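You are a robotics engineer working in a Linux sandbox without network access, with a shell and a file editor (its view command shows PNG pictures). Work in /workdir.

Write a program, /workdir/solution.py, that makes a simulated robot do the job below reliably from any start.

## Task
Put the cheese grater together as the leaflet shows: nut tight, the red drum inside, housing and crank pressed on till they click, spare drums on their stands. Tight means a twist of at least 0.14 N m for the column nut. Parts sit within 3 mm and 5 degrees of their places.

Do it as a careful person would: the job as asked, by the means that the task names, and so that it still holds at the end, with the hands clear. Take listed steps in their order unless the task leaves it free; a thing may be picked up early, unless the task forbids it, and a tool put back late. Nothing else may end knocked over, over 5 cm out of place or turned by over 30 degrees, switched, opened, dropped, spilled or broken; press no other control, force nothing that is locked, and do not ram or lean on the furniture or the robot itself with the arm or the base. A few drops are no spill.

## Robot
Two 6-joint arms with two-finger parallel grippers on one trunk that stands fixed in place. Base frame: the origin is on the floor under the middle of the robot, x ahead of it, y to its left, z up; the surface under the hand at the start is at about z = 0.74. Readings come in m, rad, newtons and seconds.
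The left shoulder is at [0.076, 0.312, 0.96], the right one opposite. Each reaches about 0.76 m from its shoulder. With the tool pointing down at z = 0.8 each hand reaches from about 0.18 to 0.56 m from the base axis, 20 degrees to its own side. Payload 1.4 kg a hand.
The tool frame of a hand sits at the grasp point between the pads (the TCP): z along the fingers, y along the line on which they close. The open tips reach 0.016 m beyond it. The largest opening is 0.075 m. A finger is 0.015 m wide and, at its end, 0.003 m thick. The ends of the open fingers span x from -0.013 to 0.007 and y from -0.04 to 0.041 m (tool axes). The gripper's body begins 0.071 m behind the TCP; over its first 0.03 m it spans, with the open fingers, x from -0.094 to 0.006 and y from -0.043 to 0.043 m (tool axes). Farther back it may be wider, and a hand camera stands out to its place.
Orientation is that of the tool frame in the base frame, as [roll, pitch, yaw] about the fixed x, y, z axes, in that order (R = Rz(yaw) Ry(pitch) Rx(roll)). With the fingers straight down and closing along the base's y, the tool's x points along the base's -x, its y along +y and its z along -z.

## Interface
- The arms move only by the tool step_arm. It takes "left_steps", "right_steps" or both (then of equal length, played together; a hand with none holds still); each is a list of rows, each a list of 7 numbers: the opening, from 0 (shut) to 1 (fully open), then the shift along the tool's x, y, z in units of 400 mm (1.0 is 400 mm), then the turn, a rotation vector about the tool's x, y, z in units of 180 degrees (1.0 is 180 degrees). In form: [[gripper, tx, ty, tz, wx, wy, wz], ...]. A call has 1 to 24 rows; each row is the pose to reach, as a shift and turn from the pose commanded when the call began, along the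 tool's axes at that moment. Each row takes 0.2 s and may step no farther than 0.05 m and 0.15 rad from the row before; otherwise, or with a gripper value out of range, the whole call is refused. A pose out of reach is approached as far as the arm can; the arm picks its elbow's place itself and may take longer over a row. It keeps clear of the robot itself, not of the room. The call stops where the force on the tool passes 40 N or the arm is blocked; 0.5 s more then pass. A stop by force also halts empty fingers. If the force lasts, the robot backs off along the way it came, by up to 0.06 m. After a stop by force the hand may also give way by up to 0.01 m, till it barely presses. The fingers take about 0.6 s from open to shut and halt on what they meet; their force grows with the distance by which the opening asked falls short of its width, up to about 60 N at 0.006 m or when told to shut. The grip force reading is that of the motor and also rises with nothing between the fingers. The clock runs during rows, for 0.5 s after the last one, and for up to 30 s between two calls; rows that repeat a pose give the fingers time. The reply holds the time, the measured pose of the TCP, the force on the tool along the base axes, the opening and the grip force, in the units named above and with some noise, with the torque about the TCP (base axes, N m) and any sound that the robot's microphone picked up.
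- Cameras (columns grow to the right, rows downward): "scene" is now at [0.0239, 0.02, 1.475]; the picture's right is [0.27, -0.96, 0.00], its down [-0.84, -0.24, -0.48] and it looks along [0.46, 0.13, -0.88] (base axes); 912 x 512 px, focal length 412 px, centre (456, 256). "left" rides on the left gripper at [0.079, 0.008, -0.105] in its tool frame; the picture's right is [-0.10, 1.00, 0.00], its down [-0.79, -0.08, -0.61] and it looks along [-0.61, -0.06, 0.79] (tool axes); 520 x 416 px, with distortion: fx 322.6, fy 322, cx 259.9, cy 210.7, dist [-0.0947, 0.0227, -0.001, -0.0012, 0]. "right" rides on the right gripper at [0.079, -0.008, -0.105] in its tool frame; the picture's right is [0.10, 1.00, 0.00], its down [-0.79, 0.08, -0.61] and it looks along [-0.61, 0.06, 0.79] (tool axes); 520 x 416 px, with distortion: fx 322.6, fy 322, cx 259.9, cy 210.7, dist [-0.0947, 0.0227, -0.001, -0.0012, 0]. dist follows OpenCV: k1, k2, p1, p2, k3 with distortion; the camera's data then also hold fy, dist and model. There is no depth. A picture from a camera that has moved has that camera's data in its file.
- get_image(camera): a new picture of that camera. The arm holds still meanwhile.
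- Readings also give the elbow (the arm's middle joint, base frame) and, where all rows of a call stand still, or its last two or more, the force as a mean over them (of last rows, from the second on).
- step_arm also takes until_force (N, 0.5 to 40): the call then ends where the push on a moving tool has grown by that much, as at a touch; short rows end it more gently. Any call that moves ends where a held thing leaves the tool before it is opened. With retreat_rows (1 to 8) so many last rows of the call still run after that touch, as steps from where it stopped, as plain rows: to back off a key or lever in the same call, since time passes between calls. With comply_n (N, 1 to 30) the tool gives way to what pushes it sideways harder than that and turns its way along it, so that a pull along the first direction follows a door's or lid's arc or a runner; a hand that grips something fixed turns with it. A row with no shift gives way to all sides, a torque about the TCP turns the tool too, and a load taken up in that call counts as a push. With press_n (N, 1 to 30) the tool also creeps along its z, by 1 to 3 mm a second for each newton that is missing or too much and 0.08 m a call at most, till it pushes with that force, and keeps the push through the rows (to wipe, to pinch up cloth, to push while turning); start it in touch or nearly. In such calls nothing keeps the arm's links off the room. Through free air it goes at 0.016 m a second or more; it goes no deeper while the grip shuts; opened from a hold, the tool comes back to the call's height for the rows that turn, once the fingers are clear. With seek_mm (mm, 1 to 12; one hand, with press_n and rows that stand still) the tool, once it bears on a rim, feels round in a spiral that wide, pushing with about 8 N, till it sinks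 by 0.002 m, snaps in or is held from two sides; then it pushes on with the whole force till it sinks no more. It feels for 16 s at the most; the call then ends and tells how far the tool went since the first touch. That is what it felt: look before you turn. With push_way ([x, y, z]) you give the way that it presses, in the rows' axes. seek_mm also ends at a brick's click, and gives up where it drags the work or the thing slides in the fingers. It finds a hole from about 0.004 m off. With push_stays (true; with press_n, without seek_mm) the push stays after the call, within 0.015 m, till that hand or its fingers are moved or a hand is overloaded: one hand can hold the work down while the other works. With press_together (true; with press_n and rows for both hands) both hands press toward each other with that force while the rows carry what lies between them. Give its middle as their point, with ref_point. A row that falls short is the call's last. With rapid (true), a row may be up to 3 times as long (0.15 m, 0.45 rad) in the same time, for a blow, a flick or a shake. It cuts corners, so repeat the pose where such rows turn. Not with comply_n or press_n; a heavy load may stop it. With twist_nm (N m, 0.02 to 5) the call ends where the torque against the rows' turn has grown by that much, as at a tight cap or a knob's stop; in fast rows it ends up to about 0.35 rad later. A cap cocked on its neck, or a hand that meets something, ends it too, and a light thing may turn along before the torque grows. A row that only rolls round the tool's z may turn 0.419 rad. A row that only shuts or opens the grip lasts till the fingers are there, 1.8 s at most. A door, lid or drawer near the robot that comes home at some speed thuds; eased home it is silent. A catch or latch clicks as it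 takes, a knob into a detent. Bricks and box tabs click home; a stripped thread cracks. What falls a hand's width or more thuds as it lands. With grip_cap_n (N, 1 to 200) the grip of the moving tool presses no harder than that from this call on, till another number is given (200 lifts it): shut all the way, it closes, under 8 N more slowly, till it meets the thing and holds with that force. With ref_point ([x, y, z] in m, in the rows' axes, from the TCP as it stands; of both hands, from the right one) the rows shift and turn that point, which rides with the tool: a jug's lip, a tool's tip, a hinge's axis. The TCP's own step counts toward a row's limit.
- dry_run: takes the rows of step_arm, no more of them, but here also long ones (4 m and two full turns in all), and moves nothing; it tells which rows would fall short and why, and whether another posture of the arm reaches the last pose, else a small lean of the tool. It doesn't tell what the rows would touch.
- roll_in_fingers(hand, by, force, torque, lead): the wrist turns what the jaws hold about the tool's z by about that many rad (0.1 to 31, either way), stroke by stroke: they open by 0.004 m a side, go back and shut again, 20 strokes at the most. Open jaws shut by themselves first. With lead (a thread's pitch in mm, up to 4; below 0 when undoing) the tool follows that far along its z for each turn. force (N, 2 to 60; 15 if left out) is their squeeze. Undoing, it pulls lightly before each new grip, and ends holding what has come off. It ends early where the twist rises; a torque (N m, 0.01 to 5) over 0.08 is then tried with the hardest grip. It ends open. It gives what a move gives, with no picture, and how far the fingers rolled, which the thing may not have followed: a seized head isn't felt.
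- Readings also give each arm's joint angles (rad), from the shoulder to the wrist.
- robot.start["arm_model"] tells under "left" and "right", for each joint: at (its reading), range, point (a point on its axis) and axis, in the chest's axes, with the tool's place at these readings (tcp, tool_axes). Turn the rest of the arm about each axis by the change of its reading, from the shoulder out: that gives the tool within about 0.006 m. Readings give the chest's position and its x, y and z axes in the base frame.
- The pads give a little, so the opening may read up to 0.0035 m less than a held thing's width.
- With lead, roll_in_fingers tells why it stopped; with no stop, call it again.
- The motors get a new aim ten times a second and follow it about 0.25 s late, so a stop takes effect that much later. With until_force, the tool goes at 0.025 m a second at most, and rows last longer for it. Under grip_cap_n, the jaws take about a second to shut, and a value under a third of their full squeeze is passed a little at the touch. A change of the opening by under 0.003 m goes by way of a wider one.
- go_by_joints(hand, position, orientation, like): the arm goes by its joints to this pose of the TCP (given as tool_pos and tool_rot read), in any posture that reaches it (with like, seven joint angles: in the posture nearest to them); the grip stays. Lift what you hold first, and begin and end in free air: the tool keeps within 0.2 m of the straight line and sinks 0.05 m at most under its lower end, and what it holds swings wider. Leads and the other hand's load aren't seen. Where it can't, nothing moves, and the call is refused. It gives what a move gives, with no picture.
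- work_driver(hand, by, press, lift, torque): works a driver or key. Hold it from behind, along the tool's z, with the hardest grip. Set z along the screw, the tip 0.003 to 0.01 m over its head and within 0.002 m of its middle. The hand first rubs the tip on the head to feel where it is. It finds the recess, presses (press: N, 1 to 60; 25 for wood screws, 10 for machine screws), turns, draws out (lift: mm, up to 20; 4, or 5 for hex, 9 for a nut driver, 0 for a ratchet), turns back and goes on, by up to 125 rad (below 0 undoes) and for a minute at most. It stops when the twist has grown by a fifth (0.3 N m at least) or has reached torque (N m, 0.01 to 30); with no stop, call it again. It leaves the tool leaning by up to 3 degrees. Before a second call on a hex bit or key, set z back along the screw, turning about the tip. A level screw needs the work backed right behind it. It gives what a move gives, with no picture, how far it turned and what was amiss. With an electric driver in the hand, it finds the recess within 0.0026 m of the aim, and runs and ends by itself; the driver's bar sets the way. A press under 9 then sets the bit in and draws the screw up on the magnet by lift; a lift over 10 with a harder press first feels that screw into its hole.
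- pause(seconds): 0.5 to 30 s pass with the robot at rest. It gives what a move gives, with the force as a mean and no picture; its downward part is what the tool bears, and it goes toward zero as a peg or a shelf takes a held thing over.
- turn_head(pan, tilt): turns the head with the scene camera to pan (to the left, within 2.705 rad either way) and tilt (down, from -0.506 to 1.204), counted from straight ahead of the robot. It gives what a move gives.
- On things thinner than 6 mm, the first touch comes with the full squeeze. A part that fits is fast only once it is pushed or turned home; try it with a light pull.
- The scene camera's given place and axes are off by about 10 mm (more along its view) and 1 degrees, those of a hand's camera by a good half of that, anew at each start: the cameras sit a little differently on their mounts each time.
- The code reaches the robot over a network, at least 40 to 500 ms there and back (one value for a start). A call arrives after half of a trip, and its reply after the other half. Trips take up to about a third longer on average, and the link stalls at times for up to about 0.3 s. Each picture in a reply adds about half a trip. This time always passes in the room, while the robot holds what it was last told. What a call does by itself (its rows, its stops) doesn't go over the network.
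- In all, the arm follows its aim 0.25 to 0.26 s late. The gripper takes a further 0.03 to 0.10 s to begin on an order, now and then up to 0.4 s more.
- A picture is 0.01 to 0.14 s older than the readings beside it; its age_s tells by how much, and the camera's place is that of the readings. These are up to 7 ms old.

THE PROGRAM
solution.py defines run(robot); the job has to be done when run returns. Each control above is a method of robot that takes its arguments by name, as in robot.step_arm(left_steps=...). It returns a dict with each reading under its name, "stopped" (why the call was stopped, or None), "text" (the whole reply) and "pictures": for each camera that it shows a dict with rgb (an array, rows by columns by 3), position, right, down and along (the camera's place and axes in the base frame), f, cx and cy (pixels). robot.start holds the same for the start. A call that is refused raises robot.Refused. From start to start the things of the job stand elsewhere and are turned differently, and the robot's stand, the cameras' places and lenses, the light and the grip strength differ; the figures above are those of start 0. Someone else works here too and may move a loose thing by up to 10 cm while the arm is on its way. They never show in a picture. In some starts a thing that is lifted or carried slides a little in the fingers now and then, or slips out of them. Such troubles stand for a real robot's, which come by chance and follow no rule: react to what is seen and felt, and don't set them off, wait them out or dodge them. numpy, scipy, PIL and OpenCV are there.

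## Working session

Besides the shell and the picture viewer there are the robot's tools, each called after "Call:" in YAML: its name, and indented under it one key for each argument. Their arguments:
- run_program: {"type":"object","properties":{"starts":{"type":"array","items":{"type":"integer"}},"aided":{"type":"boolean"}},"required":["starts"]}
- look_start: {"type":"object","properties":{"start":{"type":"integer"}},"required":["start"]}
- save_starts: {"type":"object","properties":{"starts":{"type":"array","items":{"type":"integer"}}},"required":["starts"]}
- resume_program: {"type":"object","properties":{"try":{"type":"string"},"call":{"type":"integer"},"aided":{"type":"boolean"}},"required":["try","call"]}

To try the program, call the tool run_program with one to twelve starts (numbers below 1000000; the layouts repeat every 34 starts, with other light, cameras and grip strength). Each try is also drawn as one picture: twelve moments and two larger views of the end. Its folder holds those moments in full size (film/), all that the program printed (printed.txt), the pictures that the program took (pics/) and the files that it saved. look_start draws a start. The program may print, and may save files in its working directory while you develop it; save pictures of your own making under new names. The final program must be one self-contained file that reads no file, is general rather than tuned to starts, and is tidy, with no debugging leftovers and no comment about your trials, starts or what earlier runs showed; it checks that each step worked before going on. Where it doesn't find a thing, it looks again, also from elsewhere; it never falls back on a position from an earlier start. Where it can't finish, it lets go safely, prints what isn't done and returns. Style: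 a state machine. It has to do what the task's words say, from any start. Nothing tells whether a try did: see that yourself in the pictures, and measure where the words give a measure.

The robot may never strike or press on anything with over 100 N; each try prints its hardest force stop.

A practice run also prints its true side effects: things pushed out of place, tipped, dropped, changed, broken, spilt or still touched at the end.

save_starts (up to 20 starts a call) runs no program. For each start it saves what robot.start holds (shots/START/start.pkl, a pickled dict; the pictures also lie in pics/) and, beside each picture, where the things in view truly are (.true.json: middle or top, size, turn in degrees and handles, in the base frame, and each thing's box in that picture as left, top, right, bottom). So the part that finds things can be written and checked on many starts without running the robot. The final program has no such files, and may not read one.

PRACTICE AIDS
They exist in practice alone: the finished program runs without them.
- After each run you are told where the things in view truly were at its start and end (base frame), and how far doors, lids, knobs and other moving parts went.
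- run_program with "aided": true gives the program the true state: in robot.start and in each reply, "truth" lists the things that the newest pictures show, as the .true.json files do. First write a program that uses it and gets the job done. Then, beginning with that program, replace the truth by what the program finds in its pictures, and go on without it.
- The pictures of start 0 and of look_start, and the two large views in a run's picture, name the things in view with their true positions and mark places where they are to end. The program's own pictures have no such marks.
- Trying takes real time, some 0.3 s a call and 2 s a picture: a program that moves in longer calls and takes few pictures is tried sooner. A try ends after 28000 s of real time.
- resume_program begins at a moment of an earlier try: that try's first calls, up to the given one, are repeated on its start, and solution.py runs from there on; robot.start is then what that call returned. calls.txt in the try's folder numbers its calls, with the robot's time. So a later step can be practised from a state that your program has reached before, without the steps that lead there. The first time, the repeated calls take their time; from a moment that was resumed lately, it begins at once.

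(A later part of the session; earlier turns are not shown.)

```bash
cd /workdir && cat src/g_body.py src/j_move.py src/k_eyes.py
```

```text
# ----------------------------------------------------------------------------
# The robot's own shape; the hand is given in mm in the tool's axes
# ----------------------------------------------------------------------------

OPEN = 0.075
MOUNTS = {"left": pose([0.079, 0.0078, -0.104], rot([-0.497, -0.5477, 1.6017])),
          "right": pose([0.079, -0.0078, -0.1045], rot([-0.5335, -0.4845, 1.415]))}
FINGER_SECTIONS = [  # z, back x, front x at the pad, front x at the outside, thickness
    (-66, -90, 16, 8, 24), (-56, -88, 15, 8, 21.5), (-48, -68, 14, 8, 19), (-30, -45, 12, 7.5, 13.5),
    (-3, -22, 8.5, 7, 5.5), (16, -6, 6, 5.5, 2.6)]


def finger_mesh(margin=1.3):
    sections = FINGER_SECTIONS + [(16 + margin, 0, 0, 0, 0)]
    rings = [[(front + margin, -margin, z), (outer + margin, thick + margin, z),
              (back - margin, thick + margin, z), (back - margin, -margin, z)]
             for z, back, front, outer, thick in sections]
    return Mesh([(np.array(rings) * MM, "sharp")], 0.05)


def finger_beads():
    """Points on a finger's pad and outside, each with the room (mm) that it wants around it."""
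    sections, beads = np.array(FINGER_SECTIONS, float), []
    for z in (15.5, 9, 1, -9, -20, -33, -47, -62):
        back, front, outer, thick = (np.interp(z, sections[:, 0], column) for column in sections[:, 1:].T)
        room = 1 + (16 - z) * 0.07
        for share in np.linspace(0, 1, 2 + int((front - back) // 22)):
            beads += [(back + share * (front - back), 0, z, room), (back + share * (outer - back), thick, z, room)]
    return np.array(beads) * MM


def hand_beads(widths):
    """Balls that cover the hand at some openings: their middles for each opening, and their radii."""
    beads = np.vstack([FINGER_BEADS, FINGER_BEADS * [1, -1, 1, 1], PALM_BEADS])
    side = np.r_[np.ones(len(FINGER_BEADS)), -np.ones(len(FINGER_BEADS)), np.zeros(len(PALM_BEADS))]
    return beads[:, :3] + np.reshape(widths, (-1, 1, 1)) / 2 * side[:, None] * EY, beads[:, 3]


FINGER_BEADS = finger_beads()
PALM_BEADS = MM * np.array(
    [(x, y, -80, 20) for x in (-82, -44, -6) for y in (-40, -14, 14, 40)]
    + [(-44, 0, z, 42) for z in (-115, -145)] + [(-44, 0, -175, 52)]
    + [(x, 0, -122, 14) for x in (10, 32, 54)] + [(87, 0, -119, 29)])
FINGER = finger_mesh()
PALM = Mesh([block(50, 52, 1, -86, -64, (-44, 0, 0)), block(31, 31, 25, -200, -86, (-44, 0, 0))], 0.05)
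STALK = Mesh([block(46, 7, 1, -130, -114, (32, 0, 0)), block(15, 14, 1, -136, -104, (87, 0, 0))], 0.05)
LIMB = Mesh([block(72, 72, 55, -65, 325)], 0.05)
DECK = Kind([block(130, 440, 1, 820, 880, (45, 0, 0))], [Solid(116, 420, 0, 740, 882, (45, 0, 0))], spacing=50)


class Arm:
    """One arm: its readings, its commanded pose, its estimated true pose and its camera."""

    def __init__(self, belief, hand, start):
        self.hand = hand
        self.chain = Chain(start["arm_model"][hand], np.round(start["chest position"], 3))
        self.tool = Tool(belief, self.chain, np.array(start[hand + "_joint angles"])[Chain.USED])
        self.camera = Camera(belief, hand, self.tool, MOUNTS[hand], spread(4.5, 0.5))
        self.load = None
        self.read(start)
        self.aim, self.opening, self.anchored = self.q, OPEN, False
        self.drag, self.lead = np.zeros((2, 6)), np.zeros(6)

    def read(self, reply):
        """Takes the joint angles from a reply, refined by the finer reading of the tool's pose."""
        q = np.array(reply[self.hand + "_joint angles"])[Chain.USED]
        T = pose(reply[self.hand + "_tool_pos"], Rotation.from_euler("xyz", reply[self.hand + "_tool_rot"]).as_matrix())
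        J = self.chain.jacobian(q)
        self.q = q + J.T @ np.linalg.solve(J @ J.T + spread(0.05, 0.012) / 1e-3 ** 2, gap(self.chain.forward(q), T))
        self.width = reply[self.hand + "_grip_width"]
        self.tool.follow(self.q)

    def solve(self, T):
        """Rough readings for a stack of true tool poses, and the room left to the joints' limits."""
        q = self.chain.inverse(inv(self.tool.stand) @ T)
        shifted_q = q[0] - self.tool.terms[0]
        return shifted_q, np.minimum(q[1], np.minimum(shifted_q - self.chain.low, self.chain.high - shifted_q).min(1))

    def beads(self, T, q, widths):
        """Balls that cover hand and forearm in a stack of postures, and their radii."""
        middles, radii = hand_beads(widths)
        elbow, wrist = (apply(self.tool.stand, p)[:, None] for p in self.chain.elbow_and_wrist(q))
        limb = wrist + (elbow - wrist) * np.linspace(0, 1, 6)[:, None]
        return np.concatenate([apply(T, middles), limb], 1), np.r_[radii, np.full(6, 0.052)]

    def meshes(self, fingers_only):
        T = self.tool.T
        meshes = [(FINGER, T @ np.diag([1, side, 1, 1]) @ pose(EY * self.width / 2)) for side in (1, -1)]
        if fingers_only:
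            return meshes
        joints = [apply(self.tool.stand @ link, p) for link, p in zip(self.chain.links(self.q), self.chain.points)]
        limbs = [(LIMB, pose(a, frame_z(b - a))) for a, b in zip(joints[1:3], joints[2:4])]
        return meshes + limbs + [(PALM, T), (STALK, T)]


# ----------------------------------------------------------------------------
# Moving the arms
# ----------------------------------------------------------------------------

class Mishap(Exception):
    """A step did not work."""


class Slip(Mishap):
    """A call ended because what the fingers held did not follow them."""


def line(A, B, step):
    """Poses from A, which is left out, to B."""
    d = gap(A, B)
    count = 1 + int(max(norm(d[:3]), 0.15 * norm(d[3:])) / step)
    return [nudged(A, d * k / count) for k in range(1, count + 1)]


class Driver:
    """Moves the arms by their joint angles, allowing for the joints' friction and softness."""

    STIFFNESS = np.array([80, 80, 80, 10, 10, 10])
    FRICTION, FRICTION_PER_LOAD = np.array([0.25, 0.2, 0.25, 0.04, 0.04, 0.04]), 0.066
    LEARNING = np.array([0.15, 0.35, 0.35, 0.2, 0.15, 0.1])
    PART_WEIGHT = 0.5

    def __init__(self, robot, world, planner):
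        self.robot, self.world, self.planner = robot, world, planner
        self.clock, self.told = robot.start["clock"], ""

    def call(self, control, **arguments):
        try:
            reply = getattr(self.robot, control)(**arguments)
        except self.robot.Refused as refusal:
            raise Mishap(f"{control} was refused: {refusal}") from None
        for arm in self.world.arms:
            arm.read(reply)
        self.clock, self.told = reply["clock"], self.told + reply["text"]
        return reply

    def aim_for(self, arm, q, lead, push=0.0):
        """The command that brings the joints to q when they move in the directions of lead."""
        friction = self.FRICTION + self.FRICTION_PER_LOAD * np.abs(arm.tool.factors(q)[1])
        force = push + self.PART_WEIGHT * EZ * (arm.load is not None)
        torque = lead * friction + arm.chain.jacobian(q)[:3].T @ force
        return q + torque / self.STIFFNESS + ((1 - lead) * arm.drag[0] + (1 + lead) * arm.drag[1]) / 2

    def anchor(self, arm):
        """Gives an arm a known commanded pose, where it stands, for later rows to count from."""
        if arm.anchored:
            return
        aim = self.aim_for(arm, arm.q, 0)
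        T = arm.chain.forward(aim)
        self.call("go_by_joints", hand=arm.hand, position=T[:3, 3].tolist(),
                  orientation=Rotation.from_matrix(T[:3, :3]).as_euler("xyz").tolist(),
                  like=np.insert(aim, 2, 0).tolist())
        arm.aim, arm.anchored = aim, True

    @staticmethod
    def rows_needed(arm, a, b):
        """The length of a move between two postures, in rows."""
        T = [arm.chain.forward(q) for q in np.linspace(a, b, 2 + int(norm(b - a) / 0.1))]
        steps = np.array([gap(A, B) for A, B in zip(T, T[1:])]).reshape(-1, 2, 3)
        return len(steps) * (np.linalg.norm(steps, axis=2) / [0.047, 0.14]).max()

    def play(self, routes, **options):
        """Commands each arm through its postures, with as many rows between them as they need."""
        for arm in routes:
            self.anchor(arm)
        rows = {arm: [q for a, b in zip([arm.aim, *route], route)
                      for q in np.linspace(a, b, 2 + int(self.rows_needed(arm, a, b)))[1:]]
                for arm, route in routes.items()}
        count = max(map(len, rows.values()))
        for first in range(0, count, 24):
            chunks = {arm: (qs + qs[-1:] * count)[first:min(first + 24, count)] for arm, qs in rows.items()}
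            steps = {}
            for arm, chunk in chunks.items():
                moves = inv(arm.chain.forward(arm.aim)) @ [arm.chain.forward(q) for q in chunk]
                steps[arm.hand + "_steps"] = [np.r_[arm.opening / OPEN, D[:3, 3] / 0.4, rotvec(D) / np.pi].tolist()
                                              for D in moves]
            reply = self.call("step_arm", **steps, **options)
            short = "out of reach" in reply["text"]
            for arm, chunk in chunks.items():
                arm.aim, arm.anchored = chunk[-1], not (short or reply["stopped"])
            if reply["stopped"]:
                raise (Slip if "left the tool" in reply["stopped"] else Mishap)(reply["stopped"])
            if short and (first + 24 < count or any(norm(arm.aim - arm.q) > 0.2 for arm in chunks)):
                raise Mishap("a pose was out of reach")

    def travel(self, arm, goal, opening=None):
        """Takes an arm to a posture through free air."""
        self.anchor(arm)
        route = self.planner.path(arm, goal, max(arm.width, opening or 0))
        if route is None:
            raise Mishap(f"the {arm.hand} arm has no free way")
        last = goal - [q for q in (arm.q + 1e-6, *route) if norm(q - goal) > 0][-1]
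        arm.lead = np.tanh(last / 0.005)
        aim, row = self.aim_for(arm, goal, arm.lead), last / max(self.rows_needed(arm, goal - last, goal), 1)
        arm.opening = arm.opening if opening is None else opening
        self.play({arm: [q for q in route if norm(q - goal) > 0] + [aim - 0.6 * row, aim - 0.15 * row, aim]})
        self.learn_drag(arm, goal, 0.4)

    def rest(self, arm):
        if min(norm(arm.q - REST), norm(arm.q - PARKED)) > 0.2:
            self.travel(arm, REST)

    def park(self):
        """Swings both arms out of the head's sight."""
        for arm in self.world.arms:
            if self.world.base.known:
                self.rest(arm)
        self.play({arm: [PARKED] for arm in self.world.arms})

    def learn_drag(self, arm, goal, trust=1.0):
        """Learns from a free move how much more or less than expected each joint trails."""
        ways = np.maximum([-arm.lead, arm.lead], 0)
        arm.drag = arm.drag + ways * trust * self.LEARNING * (np.clip(goal - arm.q, -0.015, 0.015) - 0.1 * arm.drag)

    def aims(self, arm, poses, push=0.0):
        """Commands that take the hand through true poses, in each of which it is to exert a force."""
        route, q = [], arm.q
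        for T, force in zip(poses, np.broadcast_to(push, (len(poses), 3))):
            target = arm.tool.joints_for(T)
            arm.lead = np.clip(arm.lead + (target - q) / 0.002, -1, 1)
            route.append(self.aim_for(arm, target, arm.lead, force))
            q = target
        return route

    def glide(self, arm, poses, push=0.0):
        self.play({arm: self.aims(arm, poses, push)})

    def relax(self, arm):
        """Takes the push off a hand that bears on something."""
        arm.lead = 0 * arm.lead
        self.play({arm: list(np.linspace(arm.aim, self.aim_for(arm, arm.q, 0), 4)[1:])})

    def settle(self, arm, T, tolerance=1.5 * MM, step=15 * MM):
        """Takes the hand straight to a true pose in free air, and corrects it until it is there."""
        for _ in range(3):
            miss = gap(arm.tool.T, T)
            if max(norm(miss[:3]), 0.06 * norm(miss[3:])) < tolerance:
                break
            self.glide(arm, line(arm.tool.T, T, step))
            self.learn_drag(arm, arm.tool.joints_for(T))

    def grip(self, arm, opening, squeeze=200, then=(), push=0.0):
        """Opens or shuts the fingers, and then takes the hand through some true poses."""
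        self.anchor(arm)
        arm.opening = opening
        self.play({arm: [arm.aim] + self.aims(arm, then, push)}, grip_cap_n=squeeze)


# ----------------------------------------------------------------------------
# Looking
# ----------------------------------------------------------------------------

class Eyes:
    """Takes pictures, moving the head or a hand to do so, and learns from them."""

    def __init__(self, robot, world, planner, driver):
        self.robot, self.world, self.planner, self.driver = robot, world, planner, driver
        self.head_moved = True

    def turn_head(self, pan, tilt):
        self.driver.call("turn_head", pan=pan, tilt=tilt)
        self.head_moved = True

    def look(self, camera):
        """A new view, with the camera placed by the fixed things in it."""
        world = self.world
        picture = self.robot.get_image(camera=camera.name)["pictures"][camera.name]
        if camera is world.head and self.head_moved:
            world.aim_head(picture)
            self.head_moved = False
        view = world.view(camera, picture)
        if world.base.known:
            world.track(view, world.base, [9 * SLIDE], world.base.T)
            world.track(view, world.board)
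            world.balance(view)
            for part in world.parts.values():
                if part.seated:
                    world.track(view, part)
        return view

    def look_at(self, arm, point, far=0.2, prefer=None, subject=()):
        """Takes an arm's camera to where it sees a point, and looks; None if there is no such place."""
        for q in self.planner.viewpoints(arm, point, far, prefer, subject)[:4]:
            if self.planner.path(arm, q, OPEN) is not None:
                self.driver.travel(arm, q, OPEN)
                return self.look(arm.camera)
        return None

    def look_again(self, arm, part):
        """Looks at a part from another side than the arm's camera is on."""
        last = unit(part.middle - arm.camera.T[:3, 3])
        return self.look_at(arm, part.middle, 0.2, lambda sight: 6 * np.abs(sight @ last - 0.5), [part, self.world.support(part)])

    def all_in_place(self):
        """Whether the head sees the loose parts, as far as they are in sight, where they were."""
        view = self.look(self.world.head)
        return all([self.world.track(view, part) is not False for part in self.world.loose if part.known])

    def take_stock(self, view):
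        """Checks the loose parts in a view, and searches it for those that are not where they were."""
        world = self.world
        for part in [part for part in world.loose if not part.known or world.track(view, part) is False]:
            if not (part.known and world.find(view, part, part.middle, 0.12)) and view.camera is world.head:
                part.known = False
            if not part.known:
                world.find(view, part)

    def sweep(self):
        """Looks along the table with the hands for as long as a part is missing."""
        world = self.world
        for x in (0.15, 0.36, 0.0, -0.15, -0.36, -0.52, 0.52):
            if all(part.known for part in world.loose):
                return
            point = apply(world.board.T, [x, -0.03, 0.03])
            arm = self.nearer_arm(point)
            view = self.look_at(arm, point, 0.3, lambda sight: 4 * np.abs(sight[:, 2] + 0.85))
            if view is not None:
                self.take_stock(view)

    def nearer_arm(self, point):
        """The arm that is nearer to a point; the other one makes way."""
        arm = min(self.world.arms, key=lambda arm: norm(arm.chain.points[0] - point))
        self.driver.rest(self.world.other(arm))
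        return arm

    def calibrate(self, arm):
        """Looks at the base from several sides, which tells where the hand and its camera truly are."""
        base, inward = self.world.base, -np.sign(arm.chain.points[0, 1])
        for far, heading, dip in ((0.3, 40, 60), (0.22, 10, 40), (0.2, 85, 45), (0.18, 45, 75)):
            wanted = rot(EZ * inward * heading * DEG) @ rot(EY * dip * DEG) @ EX
            self.look_at(arm, base.middle, far, lambda sight: 6 * np.linalg.norm(sight - wanted, axis=1), [base])
```

```bash
cd /workdir && cat src/l_skill.py src/m_job.py
```

```text
# ----------------------------------------------------------------------------
# Handling the parts
# ----------------------------------------------------------------------------

class Fitter:
    """Picks parts up, carries them and fits them."""

    def __init__(self, world, planner, driver, eyes):
        self.world, self.planner, self.driver, self.eyes = world, planner, driver, eyes

    def approach(self, part, transfer):
        """Brings the open hand before its grasp. True if the part still lies there."""
        arm, T = transfer.arm, part.T @ transfer.grasp
        self.driver.travel(arm, arm.tool.joints_for(shifted(T, 0.05 * way_out(T))), opening_for(transfer.width))
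        part.loosen(spread(1, 1), pose(part.middle))
        return self.world.track(self.eyes.look(arm.camera), part)

    def grasp(self, part, transfer):
        arm, T = transfer.arm, part.T @ transfer.grasp
        self.driver.settle(arm, T, 2 * MM)
        self.driver.grip(arm, 0.0)
        if abs(arm.width - transfer.width + 1.5 * MM) > 5 * MM:
            raise Mishap(f"the fingers closed to {arm.width / MM:.0f} mm on the {part.name}")
        self.take_in_hand(arm, part, transfer.grasp)

    def lift(self, arm):
        self.driver.glide(arm, line(arm.tool.T, shifted(arm.tool.T, 0.04 * EZ), 12 * MM))
        self.see_load(arm)

    def take_in_hand(self, arm, part, grasp):
        """Lets a part ride on the hand, centred and squared by the pads."""
        arm.load = part
        part.ride_on(arm.tool)
        part.loosen(spread(np.array([1, 3, 1]), np.array([2, 1.5, 3])), arm.tool.T)
        J = carry(-part.local[:3, 3]) @ self.world.belief.rows(part.slot)
        H = np.linalg.inv(spread(np.array([20, 0.4, 20]), np.array([1, 20, 20])))
        self.world.belief.learn(J, H, H @ gap(part.local @ grasp, np.eye(4)))

    def see_load(self, arm, view=None):
        """Checks that a part is still in the hand, and sees how it sits there."""
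        part = arm.load
        if arm.width < 12 * MM:
            raise Mishap(f"the {part.name} slipped out of the fingers")
        slips = [spread(slip * np.array([1, 0.1, 1]), slip * np.array([0.3, 1.2, 0.3])) for slip in (0.5, 3, 8)]
        part.loosen(slips[0], arm.tool.T)
        if self.world.track(view or self.eyes.look(arm.camera), part, slips[1:], arm.tool.T) is False:
            raise Mishap(f"the {part.name} is not seen in the hand")

    def let_go(self, arm):
        """Opens the fingers and draws the hand back."""
        if arm.load is not None:
            arm.load.ride_on(None)
            arm.load.loosen(spread(1.5, 1.5), pose(arm.load.middle))
            arm.load = None
        self.driver.grip(arm, float(opening_for(arm.width)))
        self.back_off(arm)

    def back_off(self, arm):
        self.driver.glide(arm, line(arm.tool.T, shifted(arm.tool.T, 0.045 * way_out(arm.tool.T)), 12 * MM))

    def set_down(self, arm, station=None):
        """Puts a part down on the board, at a station if it can be left there, or else wherever it can."""
        part, planner = arm.load, self.planner
        T = planner.placing(arm, [station]) if station else None
        for any_way_up in (False, True):
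            T = planner.placing(arm, planner.stopovers(part, any_way_up)) if T is None else T
        if T is None:
            raise Mishap(f"there is no place to put the {part.name} down")
        self.driver.travel(arm, arm.tool.joints_for(shifted(T, 0.03 * EZ) @ inv(part.local)))
        self.see_load(arm)
        self.driver.settle(arm, shifted(T, 4 * MM * EZ) @ inv(part.local), 2 * MM)
        self.driver.glide(arm, line(arm.tool.T, shifted(T, -2 * MM * EZ) @ inv(part.local), 3 * MM))
        self.let_go(arm)


class Joint:
    """A part in a hand on its way into its seat."""

    MOST_DABS = 18

    def __init__(self, fitter, arm, goal):
        self.fitter, self.driver, self.world, self.arm, self.part = fitter, fitter.driver, fitter.world, arm, arm.load
        self.step, self.support = KIT[self.part.name], self.world.support(self.part)
        self.way = self.world.base.T[:3, :3] @ self.step.way
        self.goal = inv(self.support.T) @ shifted(goal, self.step.short * self.way)

    def hand_at(self, height, aside=0.0):
        """The pose of the hand that has the part so far short of its seat."""
        return shifted(self.support.T @ self.goal, aside - height * self.way) @ inv(self.part.local)

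    def offset(self):
        """How far the part is short of its seat, how far beside its way there, and how far turned."""
        d = gap(self.part.T, self.support.T @ self.goal)
        return d[:3] @ self.way, norm(np.cross(d[:3], self.way)), norm(d[3:])

    def engaged(self):
        height, aside, turn = self.offset()
        return height < self.step.stroke - 2 * MM and aside < 5 * MM and turn < 10 * DEG

    def withdraw(self):
        self.driver.relax(self.arm)
        way = (self.offset()[0] - self.step.stroke - self.step.hover) * self.way
        self.driver.glide(self.arm, line(self.arm.tool.T, shifted(self.arm.tool.T, way), 5 * MM))

    def bring(self):
        self.driver.travel(self.arm, self.arm.tool.joints_for(self.hand_at(self.step.stroke + self.step.hover)))
        self.fitter.see_load(self.arm)

    def watch(self):
        """Has the other hand's camera look at the joint from another side than this hand's does."""
        point = (self.support.T @ self.goal)[:3, 3] - self.step.stroke * self.way
        own = unit(np.cross(point - self.arm.camera.T[:3, 3], self.way))
        view = self.fitter.eyes.look_at(self.world.other(self.arm), point, 0.2,
                                        lambda sight: -4 * np.abs(sight @ own), [self.support, self.part])
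        if view is not None:
            self.world.track(view, self.part)

    def advance(self, height, aside=0.0):
        start = self.offset()[0]
        heights = np.r_[np.linspace(start, height, 2 + int(abs(height - start) / (3 * MM))), height]
        self.driver.glide(self.arm, [self.hand_at(h, aside) for h in heights])
        self.world.base.loosen(0.1 * SLIDE, self.world.base.T)

    def insert(self):
        """Feeds the part in by short dabs; where it is held up, it is dabbed around that place."""
        step, across = self.step, frame_z(self.way)[:, :2]
        level, end, misses = min(step.stroke, self.offset()[0] + 3 * MM), step.short + step.catch + 2.2 * MM, 0
        while level > end:
            if misses > self.MOST_DABS:
                raise Mishap(f"the {self.part.name} does not go in")
            aside = 0.55 * MM * np.sqrt(max(misses - 2, 0)) * across @ [np.cos(2.4 * misses), np.sin(2.4 * misses)]
            if level == step.stroke:
                self.driver.settle(self.arm, self.hand_at(level + 4 * MM, aside), step=5 * MM)
            elif misses:
                self.advance(level + 4 * MM, aside)
            if misses % 2 == 0 and (misses or level == step.stroke):
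                self.fitter.see_load(self.arm)
            if misses % 6 == 2:
                self.watch()
            self.advance(max(level - 12 * MM, step.short - 4 * MM), aside)
            height = self.offset()[0]
            level, misses = (height, 0) if height < max(level - 5 * MM, end) else (level, misses + 1)

    def press(self):
        """Presses the part on, harder and harder, till it clicks."""
        for force in range(6, 37, 6):
            if "click" in self.driver.told:
                break
            T = self.hand_at(self.offset()[0])
            self.driver.glide(self.arm, [T] * 3, np.outer([force - 4, force - 2, force], self.way))
        self.driver.relax(self.arm)
        if "click" not in self.driver.told:
            raise Mishap(f"the {self.part.name} does not click")


class Wrench:
    """A hand that turns the nut in strokes. Its squeeze is such that it slips once the nut is tight."""

    SQUEEZE, TIGHT, MOST_TURNS = 34, 0.22, 10

    def __init__(self, fitter, nut):
        self.fitter, self.driver, self.world, self.nut = fitter, fitter.driver, fitter.world, nut
        self.arm, self.poses = fitter.planner.stroke(nut)
        if self.arm is None:
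            raise Mishap("no hand has room to turn the nut")

    def path(self):
        count = len(self.poses)
        return self.world.base.T @ self.poses[np.r_[0:count - 1:2, count - 1]]

    def height(self):
        """Looks how far the nut is above its seat."""
        world, base, nut = self.world, self.world.base, self.nut
        base.loosen(0.3 * SLIDE, base.T)
        nut.put(base, shifted(world.seat(nut), 3 * MM * EZ), spread(np.array([0.3, 0.3, 4]), 0.3))
        if not world.track(self.fitter.eyes.look(self.arm.camera), nut):
            nut.ride_on(None)
            raise Mishap("the nut is not seen on its stud")
        return nut.local[2, 3] - world.seat(nut)[2, 3]

    def twist(self):
        """The torque on the nut, from how far the joints trail their command."""
        arm, driver = self.arm, self.driver
        torques = driver.STIFFNESS * (arm.aim - driver.aim_for(arm, arm.q, arm.lead))
        J = carry(self.nut.middle - arm.tool.T[:3, 3]) @ arm.chain.jacobian(arm.q)
        usual, noise = np.diag([2, 2, 3, 0.12, 0.12, 1]) ** 2, np.diag([0.15, 0.4, 0.4, 0.03, 0.03, 0.02]) ** 2
        return -(usual @ J @ np.linalg.solve(J.T @ usual @ J + noise, torques))[5]

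    def stroke(self, rows=None):
        """Grips, turns, opens and turns back. Gives the torque at the end of the turn."""
        arm, driver, path = self.arm, self.driver, self.path()[:rows]
        try:
            driver.grip(arm, 0.0, self.SQUEEZE, path[1:], -1.0 * EZ)
            twist = self.twist()
        except Slip:
            twist = self.TIGHT
        driver.grip(arm, NUT_OPENING, then=path[-2::-1])
        driver.learn_drag(arm, arm.tool.joints_for(path[0]), 0.5)
        return twist

    def tighten(self):
        arm, driver, half = self.arm, self.driver, len(self.path()) // 2
        driver.rest(self.world.other(arm))
        T = self.path()[half]
        driver.travel(arm, arm.tool.joints_for(shifted(T, 0.035 * way_out(T))), NUT_OPENING)
        height = self.height()
        driver.settle(arm, self.path()[half], 2 * MM)
        driver.glide(arm, self.path()[half::-1])
        per_turn = 2 * np.pi / norm(gap(self.poses[0], self.poses[-1])[3:])
        for count in range(1, int(self.MOST_TURNS * per_turn)):
            firm = self.stroke() >= self.TIGHT
            if firm or count % int(per_turn) == 0:
                height = self.height()
            if firm and height < 1.5 * MM and np.median([self.stroke(5) for _ in range(3)]) >= self.TIGHT:
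                return
        raise Mishap(f"the nut does not get tight and stands {height / MM:.0f} mm above its seat")


# ----------------------------------------------------------------------------
# The job
# ----------------------------------------------------------------------------

class Job:
    """The state machine. Each state is a method that returns the next one."""

    MOST_MISHAPS = 4

    def __init__(self, robot):
        self.world = World(robot.start)
        self.planner = Planner(self.world)
        self.driver = Driver(robot, self.world, self.planner)
        self.eyes = Eyes(robot, self.world, self.planner, self.driver)
        self.fitter = Fitter(self.world, self.planner, self.driver, self.eyes)
        self.part = self.transfer = self.joint = None
        self.mishaps, self.shunned, self.clicked = 0, [], set()

    def step(self, state):
        try:
            return state()
        except Mishap as mishap:
            return self.recover if self.may_retry(mishap) else None

    def may_retry(self, mishap):
        print(f"Trouble: {mishap}.")
        self.mishaps += 1
        return self.mishaps <= self.MOST_MISHAPS

    def survey(self):
        self.driver.park()
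        self.eyes.turn_head(0.0, 1.1)
        view = self.eyes.look(self.world.head)
        self.world.find_base(view)
        self.eyes.take_stock(view)
        return self.calibrate

    def calibrate(self):
        world = self.world
        for arm in world.arms:
            self.driver.rest(world.other(arm))
            self.eyes.calibrate(arm)
        self.eyes.sweep()
        world.clutter = np.array([world.parts[name].middle[:2] for name in ("red drum", "crank")])
        return self.choose

    def choose(self):
        self.part = next((part for part in self.world.parts.values() if not part.seated), None)
        self.mishaps, self.shunned = 0, []
        if self.part is None:
            return None
        return self.inspect if self.part.known and self.eyes.all_in_place() else self.search

    def search(self):
        self.driver.park()
        self.eyes.take_stock(self.eyes.look(self.world.head))
        self.eyes.sweep()
        if not self.part.known:
            raise Mishap(f"the {self.part.name} is nowhere to be seen")
        return self.inspect

    def inspect(self):
        world, part = self.world, self.part
        view = self.eyes.look_at(self.eyes.nearer_arm(part.middle), part.middle, 0.14 + 1.6 * part.kind.mesh.radius,
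                                 lambda sight: 4 * np.abs(sight[:, 2] + 0.78), [part])
        if not world.find(view, part, part.middle) and not world.find(view, part, part.middle, 0.12):
            raise Mishap(f"the {part.name} is not where it was")
        return self.plan

    def plan(self):
        self.transfer = self.planner.transfer(self.part, self.shunned)
        if self.transfer is None:
            raise Mishap(f"no hand can take the {self.part.name} to its place")
        return self.pick

    def pick(self):
        self.driver.rest(self.world.other(self.transfer.arm))
        if not self.fitter.approach(self.part, self.transfer):
            raise Mishap(f"the {self.part.name} is not where it was")
        self.shunned.append((self.transfer.arm, self.transfer.family))
        self.fitter.grasp(self.part, self.transfer)
        return self.carry

    def aim_joint(self, arm):
        goal = self.planner.placing(arm, self.planner.seats(self.part))
        self.joint = None if goal is None else Joint(self.fitter, arm, goal)
        return self.joint

    def carry(self):
        arm, target = self.transfer.arm, self.transfer.target
        if target.seat and self.aim_joint(arm) and self.joint.engaged():
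            return self.fit
        self.fitter.lift(arm)
        if target.seat and self.aim_joint(arm):
            self.joint.bring()
            return self.fit
        self.fitter.set_down(arm, None if target.seat else target)
        return self.inspect

    def fit(self):
        self.driver.told = ""
        self.joint.insert()
        if self.joint.step.catch:
            self.joint.press()
            self.clicked.add(self.part)
        self.fitter.let_go(self.joint.arm)
        return self.tighten if self.part.kind is NUT else self.verify

    def tighten(self):
        wrench = Wrench(self.fitter, self.part)
        wrench.tighten()
        self.fitter.back_off(wrench.arm)
        self.world.fix(self.part)
        return self.choose

    def verify(self):
        world, part, arm = self.world, self.part, self.transfer.arm
        self.joint, seen = None, False
        for attempt in range(3):
            view = self.eyes.look_again(arm, part) if attempt else self.eyes.look(arm.camera)
            if view is not None and world.track(view, part, [spread(3, 3), spread(8, 8)], pose(part.middle)):
                seen, (shift, turn) = True, world.misfit(part)
                if shift < 2.6 and turn < 4 and (part in self.clicked or not KIT[part.name].catch):
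                    world.fix(part)
                    return self.choose
        if not seen:
            raise Mishap(f"the {part.name} is not seen at its place")
        return self.plan if self.may_retry(f"the {part.name} is not home") else None

    def recover(self):
        """Frees the hands: a part that is still held is put down."""
        joint, self.joint = self.joint, None
        for arm in self.world.arms:
            if arm.load is not None:
                self.driver.grip(arm, 0.0)
            if arm.load is not None and arm.width > 12 * MM:
                if joint and joint.offset()[0] < joint.step.stroke + joint.step.hover and joint.offset()[1] < 0.02:
                    joint.withdraw()
                self.fitter.set_down(arm)
                return self.inspect
            if arm.opening < OPEN:
                self.fitter.let_go(arm)
        return self.verify if joint and joint.engaged() else self.search
```

```bash
cd /workdir && cat src/h_world.py src/f_track.py
```

```text
# ----------------------------------------------------------------------------
# The room as the cameras show it
# ----------------------------------------------------------------------------

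SEARCH_ORDER = ["red drum", "green drum", "blue drum", "pusher", "cup", "nut", "crank", "housing", "column", "chute"]
SLIDE = spread(np.array([1, 1, 0]), np.array([0, 0, 0.4]))


class Thing(Frame):
    """A part or a fixture. It is known once found, and seated once it has been fitted."""

    def __init__(self, belief, name, kind, colour=PALE):
        super().__init__(belief, None, np.eye(4), spread(0, 0))
        self.name, self.kind, self.colour = name, kind, colour
        self.known = self.seated = False

    @property
    def middle(self):
        return apply(self.T, self.kind.mesh.middle)


class World:
    """Finds things in pictures and keeps their poses, and the arms' errors, up to date."""

    HAND_ROWS = 336

    def __init__(self, start):
        self.belief = Belief()
        self.arms = [Arm(self.belief, hand, start) for hand in HANDS]
        self.head = Camera(self.belief, "scene", None, np.eye(4), spread(0, 0))
        self.base, self.board = Thing(self.belief, "base", BASE, GREY), Thing(self.belief, "board", BOARD)
        self.leaflet = Thing(self.belief, "leaflet", LEAFLET)
        self.table = np.array([[0.12, -0.85], [0.9, 0.85]])
        self.clutter = np.zeros((0, 2))
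        self.parts = {name: Thing(self.belief, name, step.kind, step.colour) for name, step in KIT.items()}

    @property
    def things(self):
        return [t for t in (self.base, self.board, self.leaflet, *self.parts.values()) if t.known]

    @property
    def loose(self):
        return [self.parts[name] for name in SEARCH_ORDER if self.parts[name].parent is None]

    def other(self, arm):
        return self.arms[1 - self.arms.index(arm)]

    def support(self, part):
        return self.parts.get(KIT[part.name].support, self.base)

    def seat(self, part):
        """Where a part belongs, in the axes of its support."""
        step = KIT[part.name]
        return inv(KIT[step.support].seat) @ step.seat if step.support in KIT else step.seat

    def misfit(self, part):
        """By how many mm and degrees a part is off its seat."""
        D = inv(self.support(part).T @ self.seat(part)) @ part.T
        fold = 0 if part.kind is CRANK else part.kind.fold
        twist = wrap(fold * np.arctan2(D[1, 0], D[0, 0])) / fold if fold else 0.0
        middle = part.kind.mesh.middle * (1 if fold == 1 else EZ)
        return norm(apply(D, middle) - middle) / MM, np.hypot(np.arccos(min(D[2, 2], 1)), twist) / DEG

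    def fix(self, part):
        part.ride_on(self.support(part))
        part.seated = True

    def bare(self, pts):
        """How far points on the board are from its blocks and cradles."""
        return cKDTree(self.clutter).query(pts[:, :2])[0] if len(self.clutter) else np.ones(len(pts))

    def aim_head(self, picture):
        axes = np.column_stack([picture["right"], picture["down"], picture["along"]])
        self.head.local = pose(picture["position"], Rotation.from_matrix(axes).as_matrix())
        self.head.loosen(spread(np.array([7, 7, 14]), 0.8), self.head.T)

    def view(self, camera, picture):
        return View.of(picture, camera, None if camera is self.head else self.HAND_ROWS)

    def screens(self, camera, thing=None):
        """The meshes that may hide a thing from a camera, in that camera's axes."""
        meshes = [(t.kind.mesh, shifted(t.T, -3 * MM * EZ * (t is self.board))) for t in self.things if t is not thing]
        meshes += [pair for arm in self.arms for pair in arm.meshes(arm.camera is camera)]
        back = inv(camera.T)
        return [(mesh, back @ T) for mesh, T in meshes + [(DECK.mesh, np.eye(4))]]

    def floor(self, p):
        """Height of what lies under a point, and how far the point is from the nearest step in it."""
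        steps = [t.kind.solids[0].beside(apply(inv(t.T), p)) for t in (self.board, self.base) if t.known]
        if len(steps) < 2:
            return TABLE + 12 * MM, 1.0
        return TABLE + 12 * MM * sum(d < 0 for d in steps), min(np.abs(steps))

    def fit(self, view, thing, slack):
        A, J = thing.seen_from(view.camera)
        J = np.vstack([J, self.belief.rows(view.camera.lens.slot)])
        doubt = self.belief.doubt(J) + J[:, thing.slot] @ slack @ J[:, thing.slot].T
        return Fit(view, thing.kind, A, doubt, self.screens(view.camera, thing)), J

    def likeness(self, view, colour):
        """How much each pixel looks like a colour, from 0 to 1."""
        light, red, yellow = view.colours()
        if colour not in (PALE, CLEAR, DARK):
            return np.exp(-0.5 * (((red - colour[0]) / colour[2]) ** 2 + ((yellow - colour[1]) / colour[3]) ** 2))
        plain = ramp(red, -0.4, -0.3) * ramp(np.abs(yellow - 1.8 * red), 0.4, 0.25)
        if colour == DARK:
            return plain * ramp(light, -0.45, -0.85) * ramp(red, 0.12, 0.02)
        if colour == PALE:
            return plain * ramp(red, -0.02, -0.08) * ramp(light, -1.3, -0.8)
        return plain * ramp(red + 0.08 * self.over_board(view, 0.012), 0.065, 0.03) * ramp(red, -0.18, -0.12)

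    def over_board(self, view, margin):
        back = inv(self.board.T)
        return view.mask(TABLE + 0.02, lambda p: BOARD.solids[0].beside(apply(back, p)) < margin).astype(np.float32)

    def painted(self, view, thing, fit):
        """How much of a fitted shape has the thing's colour."""
        if thing.colour in (PALE, CLEAR, GREY):
            return 1.0
        uv = paint_pixels(view, thing.kind, fit.A, fit.screens)
        return float(sample(self.likeness(view, thing.colour), uv).mean()) if len(uv) > 5 else 1.0

    def track(self, view, thing, motions=(), about=None):
        """Learns from a thing where it is expected, or where one of some unseen motions has taken it.

        True: seen; False: not there; None: out of sight.
        """
        slack = spread(0, 0)
        fit, J = self.fit(view, thing, slack)
        for wider in (thing.slack(motion, about) for motion in motions):
            other = self.fit(view, thing, wider)[0]
            if other.quality > fit.quality + 0.025:
                fit, slack = other, wider
        if not fit.visible or (fit.contour.share < 0.3 and fit.contour.count < 120):
            return None
        if fit.quality < thing.kind.clarity or fit.surprise() > 40 or self.painted(view, thing, fit) < 0.15:
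            return False
        before = view.camera.lens.error
        self.belief.cov[thing.slot, thing.slot] += slack
        thing.sighting = fit.quality
        self.belief.learn(J, *fit.evidence())
        change = view.camera.lens.error - before
        view.focal, view.centre = view.focal + change[0], view.centre + change[1:]
        return True

    def balance(self, view):
        """Takes the board's wood as this camera's reference for colours."""
        grid = np.stack(np.meshgrid(np.linspace(-0.41, 0.41, 50), np.linspace(-0.15, 0.14, 20), 0.012), -1)
        pts = apply(inv(view.T) @ self.board.T, grid.reshape(-1, 3))
        pts = pts[view.shows(view.project(pts)) & (pts[:, 2] > 0)]
        for mesh, T in self.screens(view.camera, self.board):
            pts = pts[~mesh.hides(T, pts)]
        if len(pts) > 60:
            view.camera.cast = np.median(sample(view.tone, view.project(pts)), 0)

    def open_ground(self, view, thing, near=None, reach=0.0):
        """Mask of the pixels in which a thing that lies on the table could show."""
        low, high = self.table.copy()
        if self.board.known:
            (low if thing is self.leaflet else high)[0] = self.board.T[0, 3] + (0.15 if thing is self.leaflet else 0.25)
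        mask = view.mask(TABLE + 0.03, lambda p: ((p[..., :2] > low - 0.02) & (p[..., :2] < high)).all(-1))
        if near is not None:
            mask &= view.mask(near[2], lambda p: np.linalg.norm(p - near, axis=2) < reach + 1.5 * thing.kind.mesh.radius)
        for mesh, T in self.screens(view.camera, thing):
            if mesh is not BOARD.mesh and (mesh is not BASE.mesh or thing.colour == PALE) and not mesh.clear:
                corners = apply(T, mesh.vertices)[mesh.triangles]
                for triangle in np.round(view.project(corners[corners[..., 2].min(1) > 0.01])).astype(np.int32):
                    cv2.fillConvexPoly(mask, triangle, 0)
        return mask

    def sightings(self, view, thing, near=None, reach=0.0):
        """Scored poses of a thing lying on the table, from patches of its colour and from its outline."""
        kind = thing.kind
        far = norm(near - view.T[:3, 3]) if near is not None else 1.2 * (view.T[2, 3] - TABLE)
        radius = kind.mesh.radius * view.focal[0] / far
        n = int(np.clip(round(radius / 28), 1, 4))
        view, radius = view.shrunk(n), radius / n
        like = self.likeness(view, thing.colour) * self.open_ground(view, thing, near, reach)
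        if thing.name in KIT and near is None:
            like = like * (0.4 + 0.6 * self.over_board(view, 0.08))
        patches = cv2.GaussianBlur(like, (0, 0), 0.35 * radius) - 0.8 * cv2.GaussianBlur(like, (0, 0), radius)
        peaks, weakest = [] if near is None else [view.pixel(near)], max(0.04, 0.25 * patches.max())
        while len(peaks) < 5 and patches.max() > weakest and (near is None or reach):
            peaks.append(np.array(cv2.minMaxLoc(patches)[3]))
            cv2.circle(patches, peaks[-1].tolist(), int(0.9 * radius), 0, -1)
        screens, back, found = self.screens(view.camera, thing), inv(view.T), []
        shifts = square(int(0.75 * radius) + 2, 2)
        for peak in peaks:
            floor = self.floor(view.on_plane(peak, TABLE + 0.03))[0]
            for R in kind.ways_to_lie():
                height = apply(kind.laid(R, EZ, floor), kind.mesh.middle)[2]
                A = back @ kind.laid(R, view.on_plane(peak, height), floor)
                contour, paint = Contour(view, kind, A, screens, 70), paint_pixels(view, kind, A, screens)[:60]
                if contour.count >= 8 and len(paint) >= 5:
                    score = view.match(*contour.pixels(A), shifts) + 0.5 * sample(like, paint + shifts[:, None]).mean(1)
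                    place = view.on_plane(peak + shifts[score.argmax()], height)
                    found.append((score.max() * min(1, 0.6 + 0.6 * contour.share), kind.laid(R, place, floor)))
        return sorted(found, key=lambda pair: -pair[0]), view, like

    def resting_doubt(self, thing, T):
        """How freely a thing may lie, about its middle: near a step it may be propped up."""
        if self.floor(apply(T, thing.kind.mesh.middle))[1] < thing.kind.mesh.radius and thing.name in KIT:
            return spread(np.array([7, 7, 6]), np.array([10, 10, 7]))
        slack = 2.0 if thing.name in KIT else 0.0
        return spread(np.array([6, 6, slack]), np.array([slack, slack, 6]))

    def find(self, view, thing, near=None, reach=0.0):
        """Searches a picture for a thing that lies on the table, anywhere or near a point."""
        found, small, like = self.sightings(view, thing, near, reach)
        screens, best = self.screens(view.camera, thing), (thing.kind.clarity + 0.2, None)
        for T in [T for _, T in found[:8]] + [thing.T] * thing.known:
            middle = apply(T, thing.kind.mesh.middle)
            to_camera = both(view.T).T @ carry(T[:3, 3] - middle)
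            doubt = to_camera @ self.resting_doubt(thing, T) @ to_camera.T
            fit = Fit(view, thing.kind, inv(view.T) @ T, doubt, screens)
            paint = paint_pixels(small, thing.kind, fit.A, screens)
            if fit.visible and len(paint) >= 5 and fit.quality > thing.kind.clarity:
                score = (fit.quality + 0.6 * sample(like, paint).mean()) * min(1, 0.6 + 0.6 * fit.contour.share)
                usual = (view.T @ fit.A)[2, :3] @ thing.kind.rests[0][2] > 0.9
                best = max(best, (score + 0.04 * usual, view.T @ fit.A), key=lambda pair: pair[0])
        thing.score = best[0]
        if best[1] is None:
            return False
        thing.put(view.camera, inv(view.T) @ best[1], spread(0, 0))
        thing.ride_on(None)
        self.set_down(thing)
        thing.known = True
        self.track(view, thing)
        return True

    def set_down(self, thing):
        thing.loosen(self.resting_doubt(thing, thing.T), pose(thing.middle))

    def find_table(self, view):
        """Finds the corners of the reddish table top around the board."""
        light, red, yellow = view.colours()
        board = self.over_board(view, 0.02).astype(np.uint8)
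        wood = ((red > 0.11) & (red < 0.35) & (yellow > 0.1) & (light > -0.55)).astype(np.uint8)
        labels = cv2.connectedComponents(cv2.morphologyEx(wood | board, cv2.MORPH_OPEN, np.ones((7, 7))))[1]
        top = view.on_plane(np.argwhere(labels == np.median(labels[board > 0]))[::20, ::-1], TABLE)
        self.table = np.percentile(top[:, :2], [0.2, 99.8], axis=0)

    def find_base(self, view):
        """Finds the base, which fixes the room's level, then the board under it and the leaflet."""
        rows = view.tone[view.size[1] // 4:3 * view.size[1] // 4].reshape(-1, 3)
        view.camera.cast = np.array([np.percentile(rows[:, 0], 85), 0.27, 0.49])
        if not self.find(view, self.base):
            return False
        level = frame_z(EZ, self.base.T[:3, 0])
        self.base.put(None, BASE.laid(level, self.base.middle, TABLE + 14 * MM), spread(30 * (EX + EY), 5 * EZ))
        self.board.put(self.base, pose([0, -0.055, -0.012]), spread(4 * (EX + EY), 0.3 * EZ))
        self.base.known = self.board.known = bool(self.track(view, self.base) and self.track(view, self.board))
        if self.base.known:
            self.board.ride_on(None)
            self.balance(view)
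            self.find_table(view)
            self.find(view, self.leaflet)
        return self.base.known


# ----------------------------------------------------------------------------
# Fitting a shape to the edges in a picture
# ----------------------------------------------------------------------------

class Contour:
    """The edge points that a shape shows when it stands at A in a camera's axes."""

    def __init__(self, view, kind, A, screens=(), most=320):
        mesh = kind.mesh
        self.view, self.pitch = view, 3.0
        per_pixel = max(norm(apply(A, mesh.middle)), 0.1) / view.focal[0]
        i, rim = mesh.outline(inv(A)[:3, 3], self.pitch * per_pixel)
        pts = apply(A, mesh.points[i])
        keep = view.shows(view.project(pts)) & (pts[:, 2] > 0.02)
        if keep.sum() > 2 * most:
            self.pitch = max(self.pitch, mesh.spacing / per_pixel) * keep.sum() / (2 * most)
            few = mesh.rank[i] < mesh.spacing / (self.pitch * per_pixel)
            i, rim, pts, keep = i[few], rim[few], pts[few], keep[few]
        bare = ~mesh.hides(A, pts)
        keep &= bare
        for screen, B in screens:
            keep[keep] = ~screen.hides(B, pts[keep])
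        self.points, self.tangents, self.rim = mesh.points[i[keep]], mesh.tangents[i[keep]], rim[keep]
        self.count, self.share = int(keep.sum()), keep.sum() / max(bare.sum(), 1)

    def pixels(self, A):
        """Where the points fall in the picture, and the directions across the contour there."""
        pts = apply(A, self.points)
        uv = self.view.project(pts)
        along = unit(self.view.project(pts + 1e-4 * self.tangents @ A[:3, :3].T) - uv)
        return uv, along[:, ::-1] * [1, -1]

    def slopes(self, A):
        """How each pixel moves with the shape's shift and turn and with the lens errors."""
        pts = apply(A, self.points)
        uv = self.view.project(pts)
        shift = np.moveaxis(self.view.project(pts + 1e-5 * np.eye(3)[:, None]) - uv, 0, 2) / 1e-5
        turn = np.cross((pts - A[:3, 3])[:, None], shift)
        zoom = ((uv - self.view.centre) / self.view.focal)[..., None]
        return np.concatenate([shift, turn, zoom, np.broadcast_to(np.eye(2), (len(uv), 2, 2))], 2)


def paint_pixels(view, kind, A, screens=()):
    """Pixels at which a shape that stands at A in the camera's axes shows its own colour."""
    pts, normals = kind.paint
    pts = apply(A, pts[(normals * unit(inv(A)[:3, 3] - pts)).sum(1) > 0.25])
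    pts = pts[view.shows(view.project(pts)) & (pts[:, 2] > 0.02)]
    for screen, B in [(kind.mesh, A), *screens]:
        pts = pts[~screen.hides(B, pts)]
    return view.project(pts)


class Fit:
    """The pose near a guess that best explains a picture's edges, and how well it does."""

    FEWEST = 14

    def __init__(self, view, kind, guess, doubt, screens=()):
        self.view, self.kind, self.guess, self.screens = view, kind, guess, screens
        self.doubt = doubt if len(doubt) == 9 else block_diag(doubt, np.zeros((3, 3)))
        self.step, self.quality = np.zeros(9), 0.0
        self.contour = Contour(view, kind, guess, screens)
        if not self.visible:
            return
        slopes = self.contour.slopes(guess)
        blur = np.sqrt(np.einsum("nai,ij,naj->", slopes, self.doubt, slopes) / (2 * len(slopes)))
        if blur > 2.5:
            self.search(slopes)
        for sigma in (3.5, 2.3, 1.5, 1.0) if blur > 2 else (2.3, 1.5, 1.0) if blur > 1 else (1.5, 1.0):
            if self.step.any():
                self.contour = Contour(view, kind, self.A, screens)
            if self.visible:
                self.refine(sigma)

    @property
    def A(self):
        return nudged(self.guess, self.step[:6])

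    @property
    def visible(self):
        return self.contour.count >= self.FEWEST

    def search(self, slopes):
        """Tries shifts in the picture, together with the most doubtful other motions."""
        mean = slopes.mean(0)
        cov = mean @ self.doubt @ mean.T + np.eye(2)
        follow = self.doubt @ mean.T @ np.linalg.inv(cov)
        sizes, ways = np.linalg.eigh(self.doubt - follow @ mean @ self.doubt)
        root = ways * np.sqrt(np.maximum(sizes, 0))
        _, sizes, ways = np.linalg.svd((slopes - mean).reshape(-1, 9) @ root / np.sqrt(len(slopes)), False)
        counts = np.minimum(np.round(sizes[:3] * 0.45), (4, 2, 1)).astype(int)
        trials = np.stack(np.meshgrid(*[np.arange(-n, n + 1) * 2.4 / (n + 0.7) for n in counts]), -1).reshape(-1, 3)
        reach = int(min(3.2 * np.sqrt(cov.diagonal().max()), 60))
        shifts = square(reach, 2 if reach < 30 else 3)
        far = (shifts @ np.linalg.inv(cov) * shifts).sum(1)
        shifts, far = shifts[far < 12], far[far < 12]
        best, stride = -np.inf, 1 + self.contour.count // 200
        for trial in trials[(trials ** 2).sum(1) < 7]:
            step = root @ ways[:3].T @ trial
            uv, normal = self.contour.pixels(nudged(self.guess, step[:6]))
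            score = self.view.match(uv[::stride], normal[::stride], shifts) - 0.004 * (far + trial @ trial)
            if score.max() > best:
                best, self.step = score.max(), step + follow @ shifts[score.argmax()]

    def refine(self, sigma):
        A, start = self.A, self.step
        uv, normal = self.contour.pixels(A)
        J = np.einsum("na,nai->ni", normal, self.contour.slopes(A))
        offsets, strengths = self.view.edges_across(uv, normal, int(2.5 * sigma + 2))
        beside = rivals(uv, normal, self.contour.pitch)
        drawn = np.r_[start[:6], 0, 0, 0]
        for _ in range(4):
            miss, trust = pull(offsets - (J @ (self.step - drawn))[:, None], strengths, beside, sigma)
            weighted = J.T * (trust / sigma ** 2)
            self.H, self.b = weighted @ J, weighted @ (1.3 * miss + J @ self.step)
            self.step = self.doubt @ np.linalg.solve(np.eye(9) + self.H @ self.doubt, self.b)
        offsets = offsets - (J @ (self.step - drawn))[:, None]
        self.quality = float((strengths * np.exp(-0.5 * offsets ** 2)).max(1).mean())

    def evidence(self):
        """The normal equations of the fit, weakened by what the shape's model cannot be trusted for."""
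        middle = apply(self.A, self.contour.points.mean(0))
        away = carry(self.A[:3, 3] - middle) @ both(frame_z(middle))
        floor = away @ spread(0.1 + norm(middle) * np.array([0.6, 0.6, 4.0]), np.array([0.35, 0.35, 0.15])) @ away.T
        soften = np.linalg.inv(np.eye(9) + self.H @ block_diag(floor, np.zeros((3, 3))))
        return soften @ self.H, soften @ self.b

    def surprise(self):
        """Squared number of deviations by which the fit disagrees with the guess."""
        H, b = self.evidence()
        step = np.linalg.lstsq(H[:6, :6], b[:6], rcond=1e-7)[0]
        return float(step @ np.linalg.solve(np.eye(9) + H @ self.doubt, b)[:6])
```

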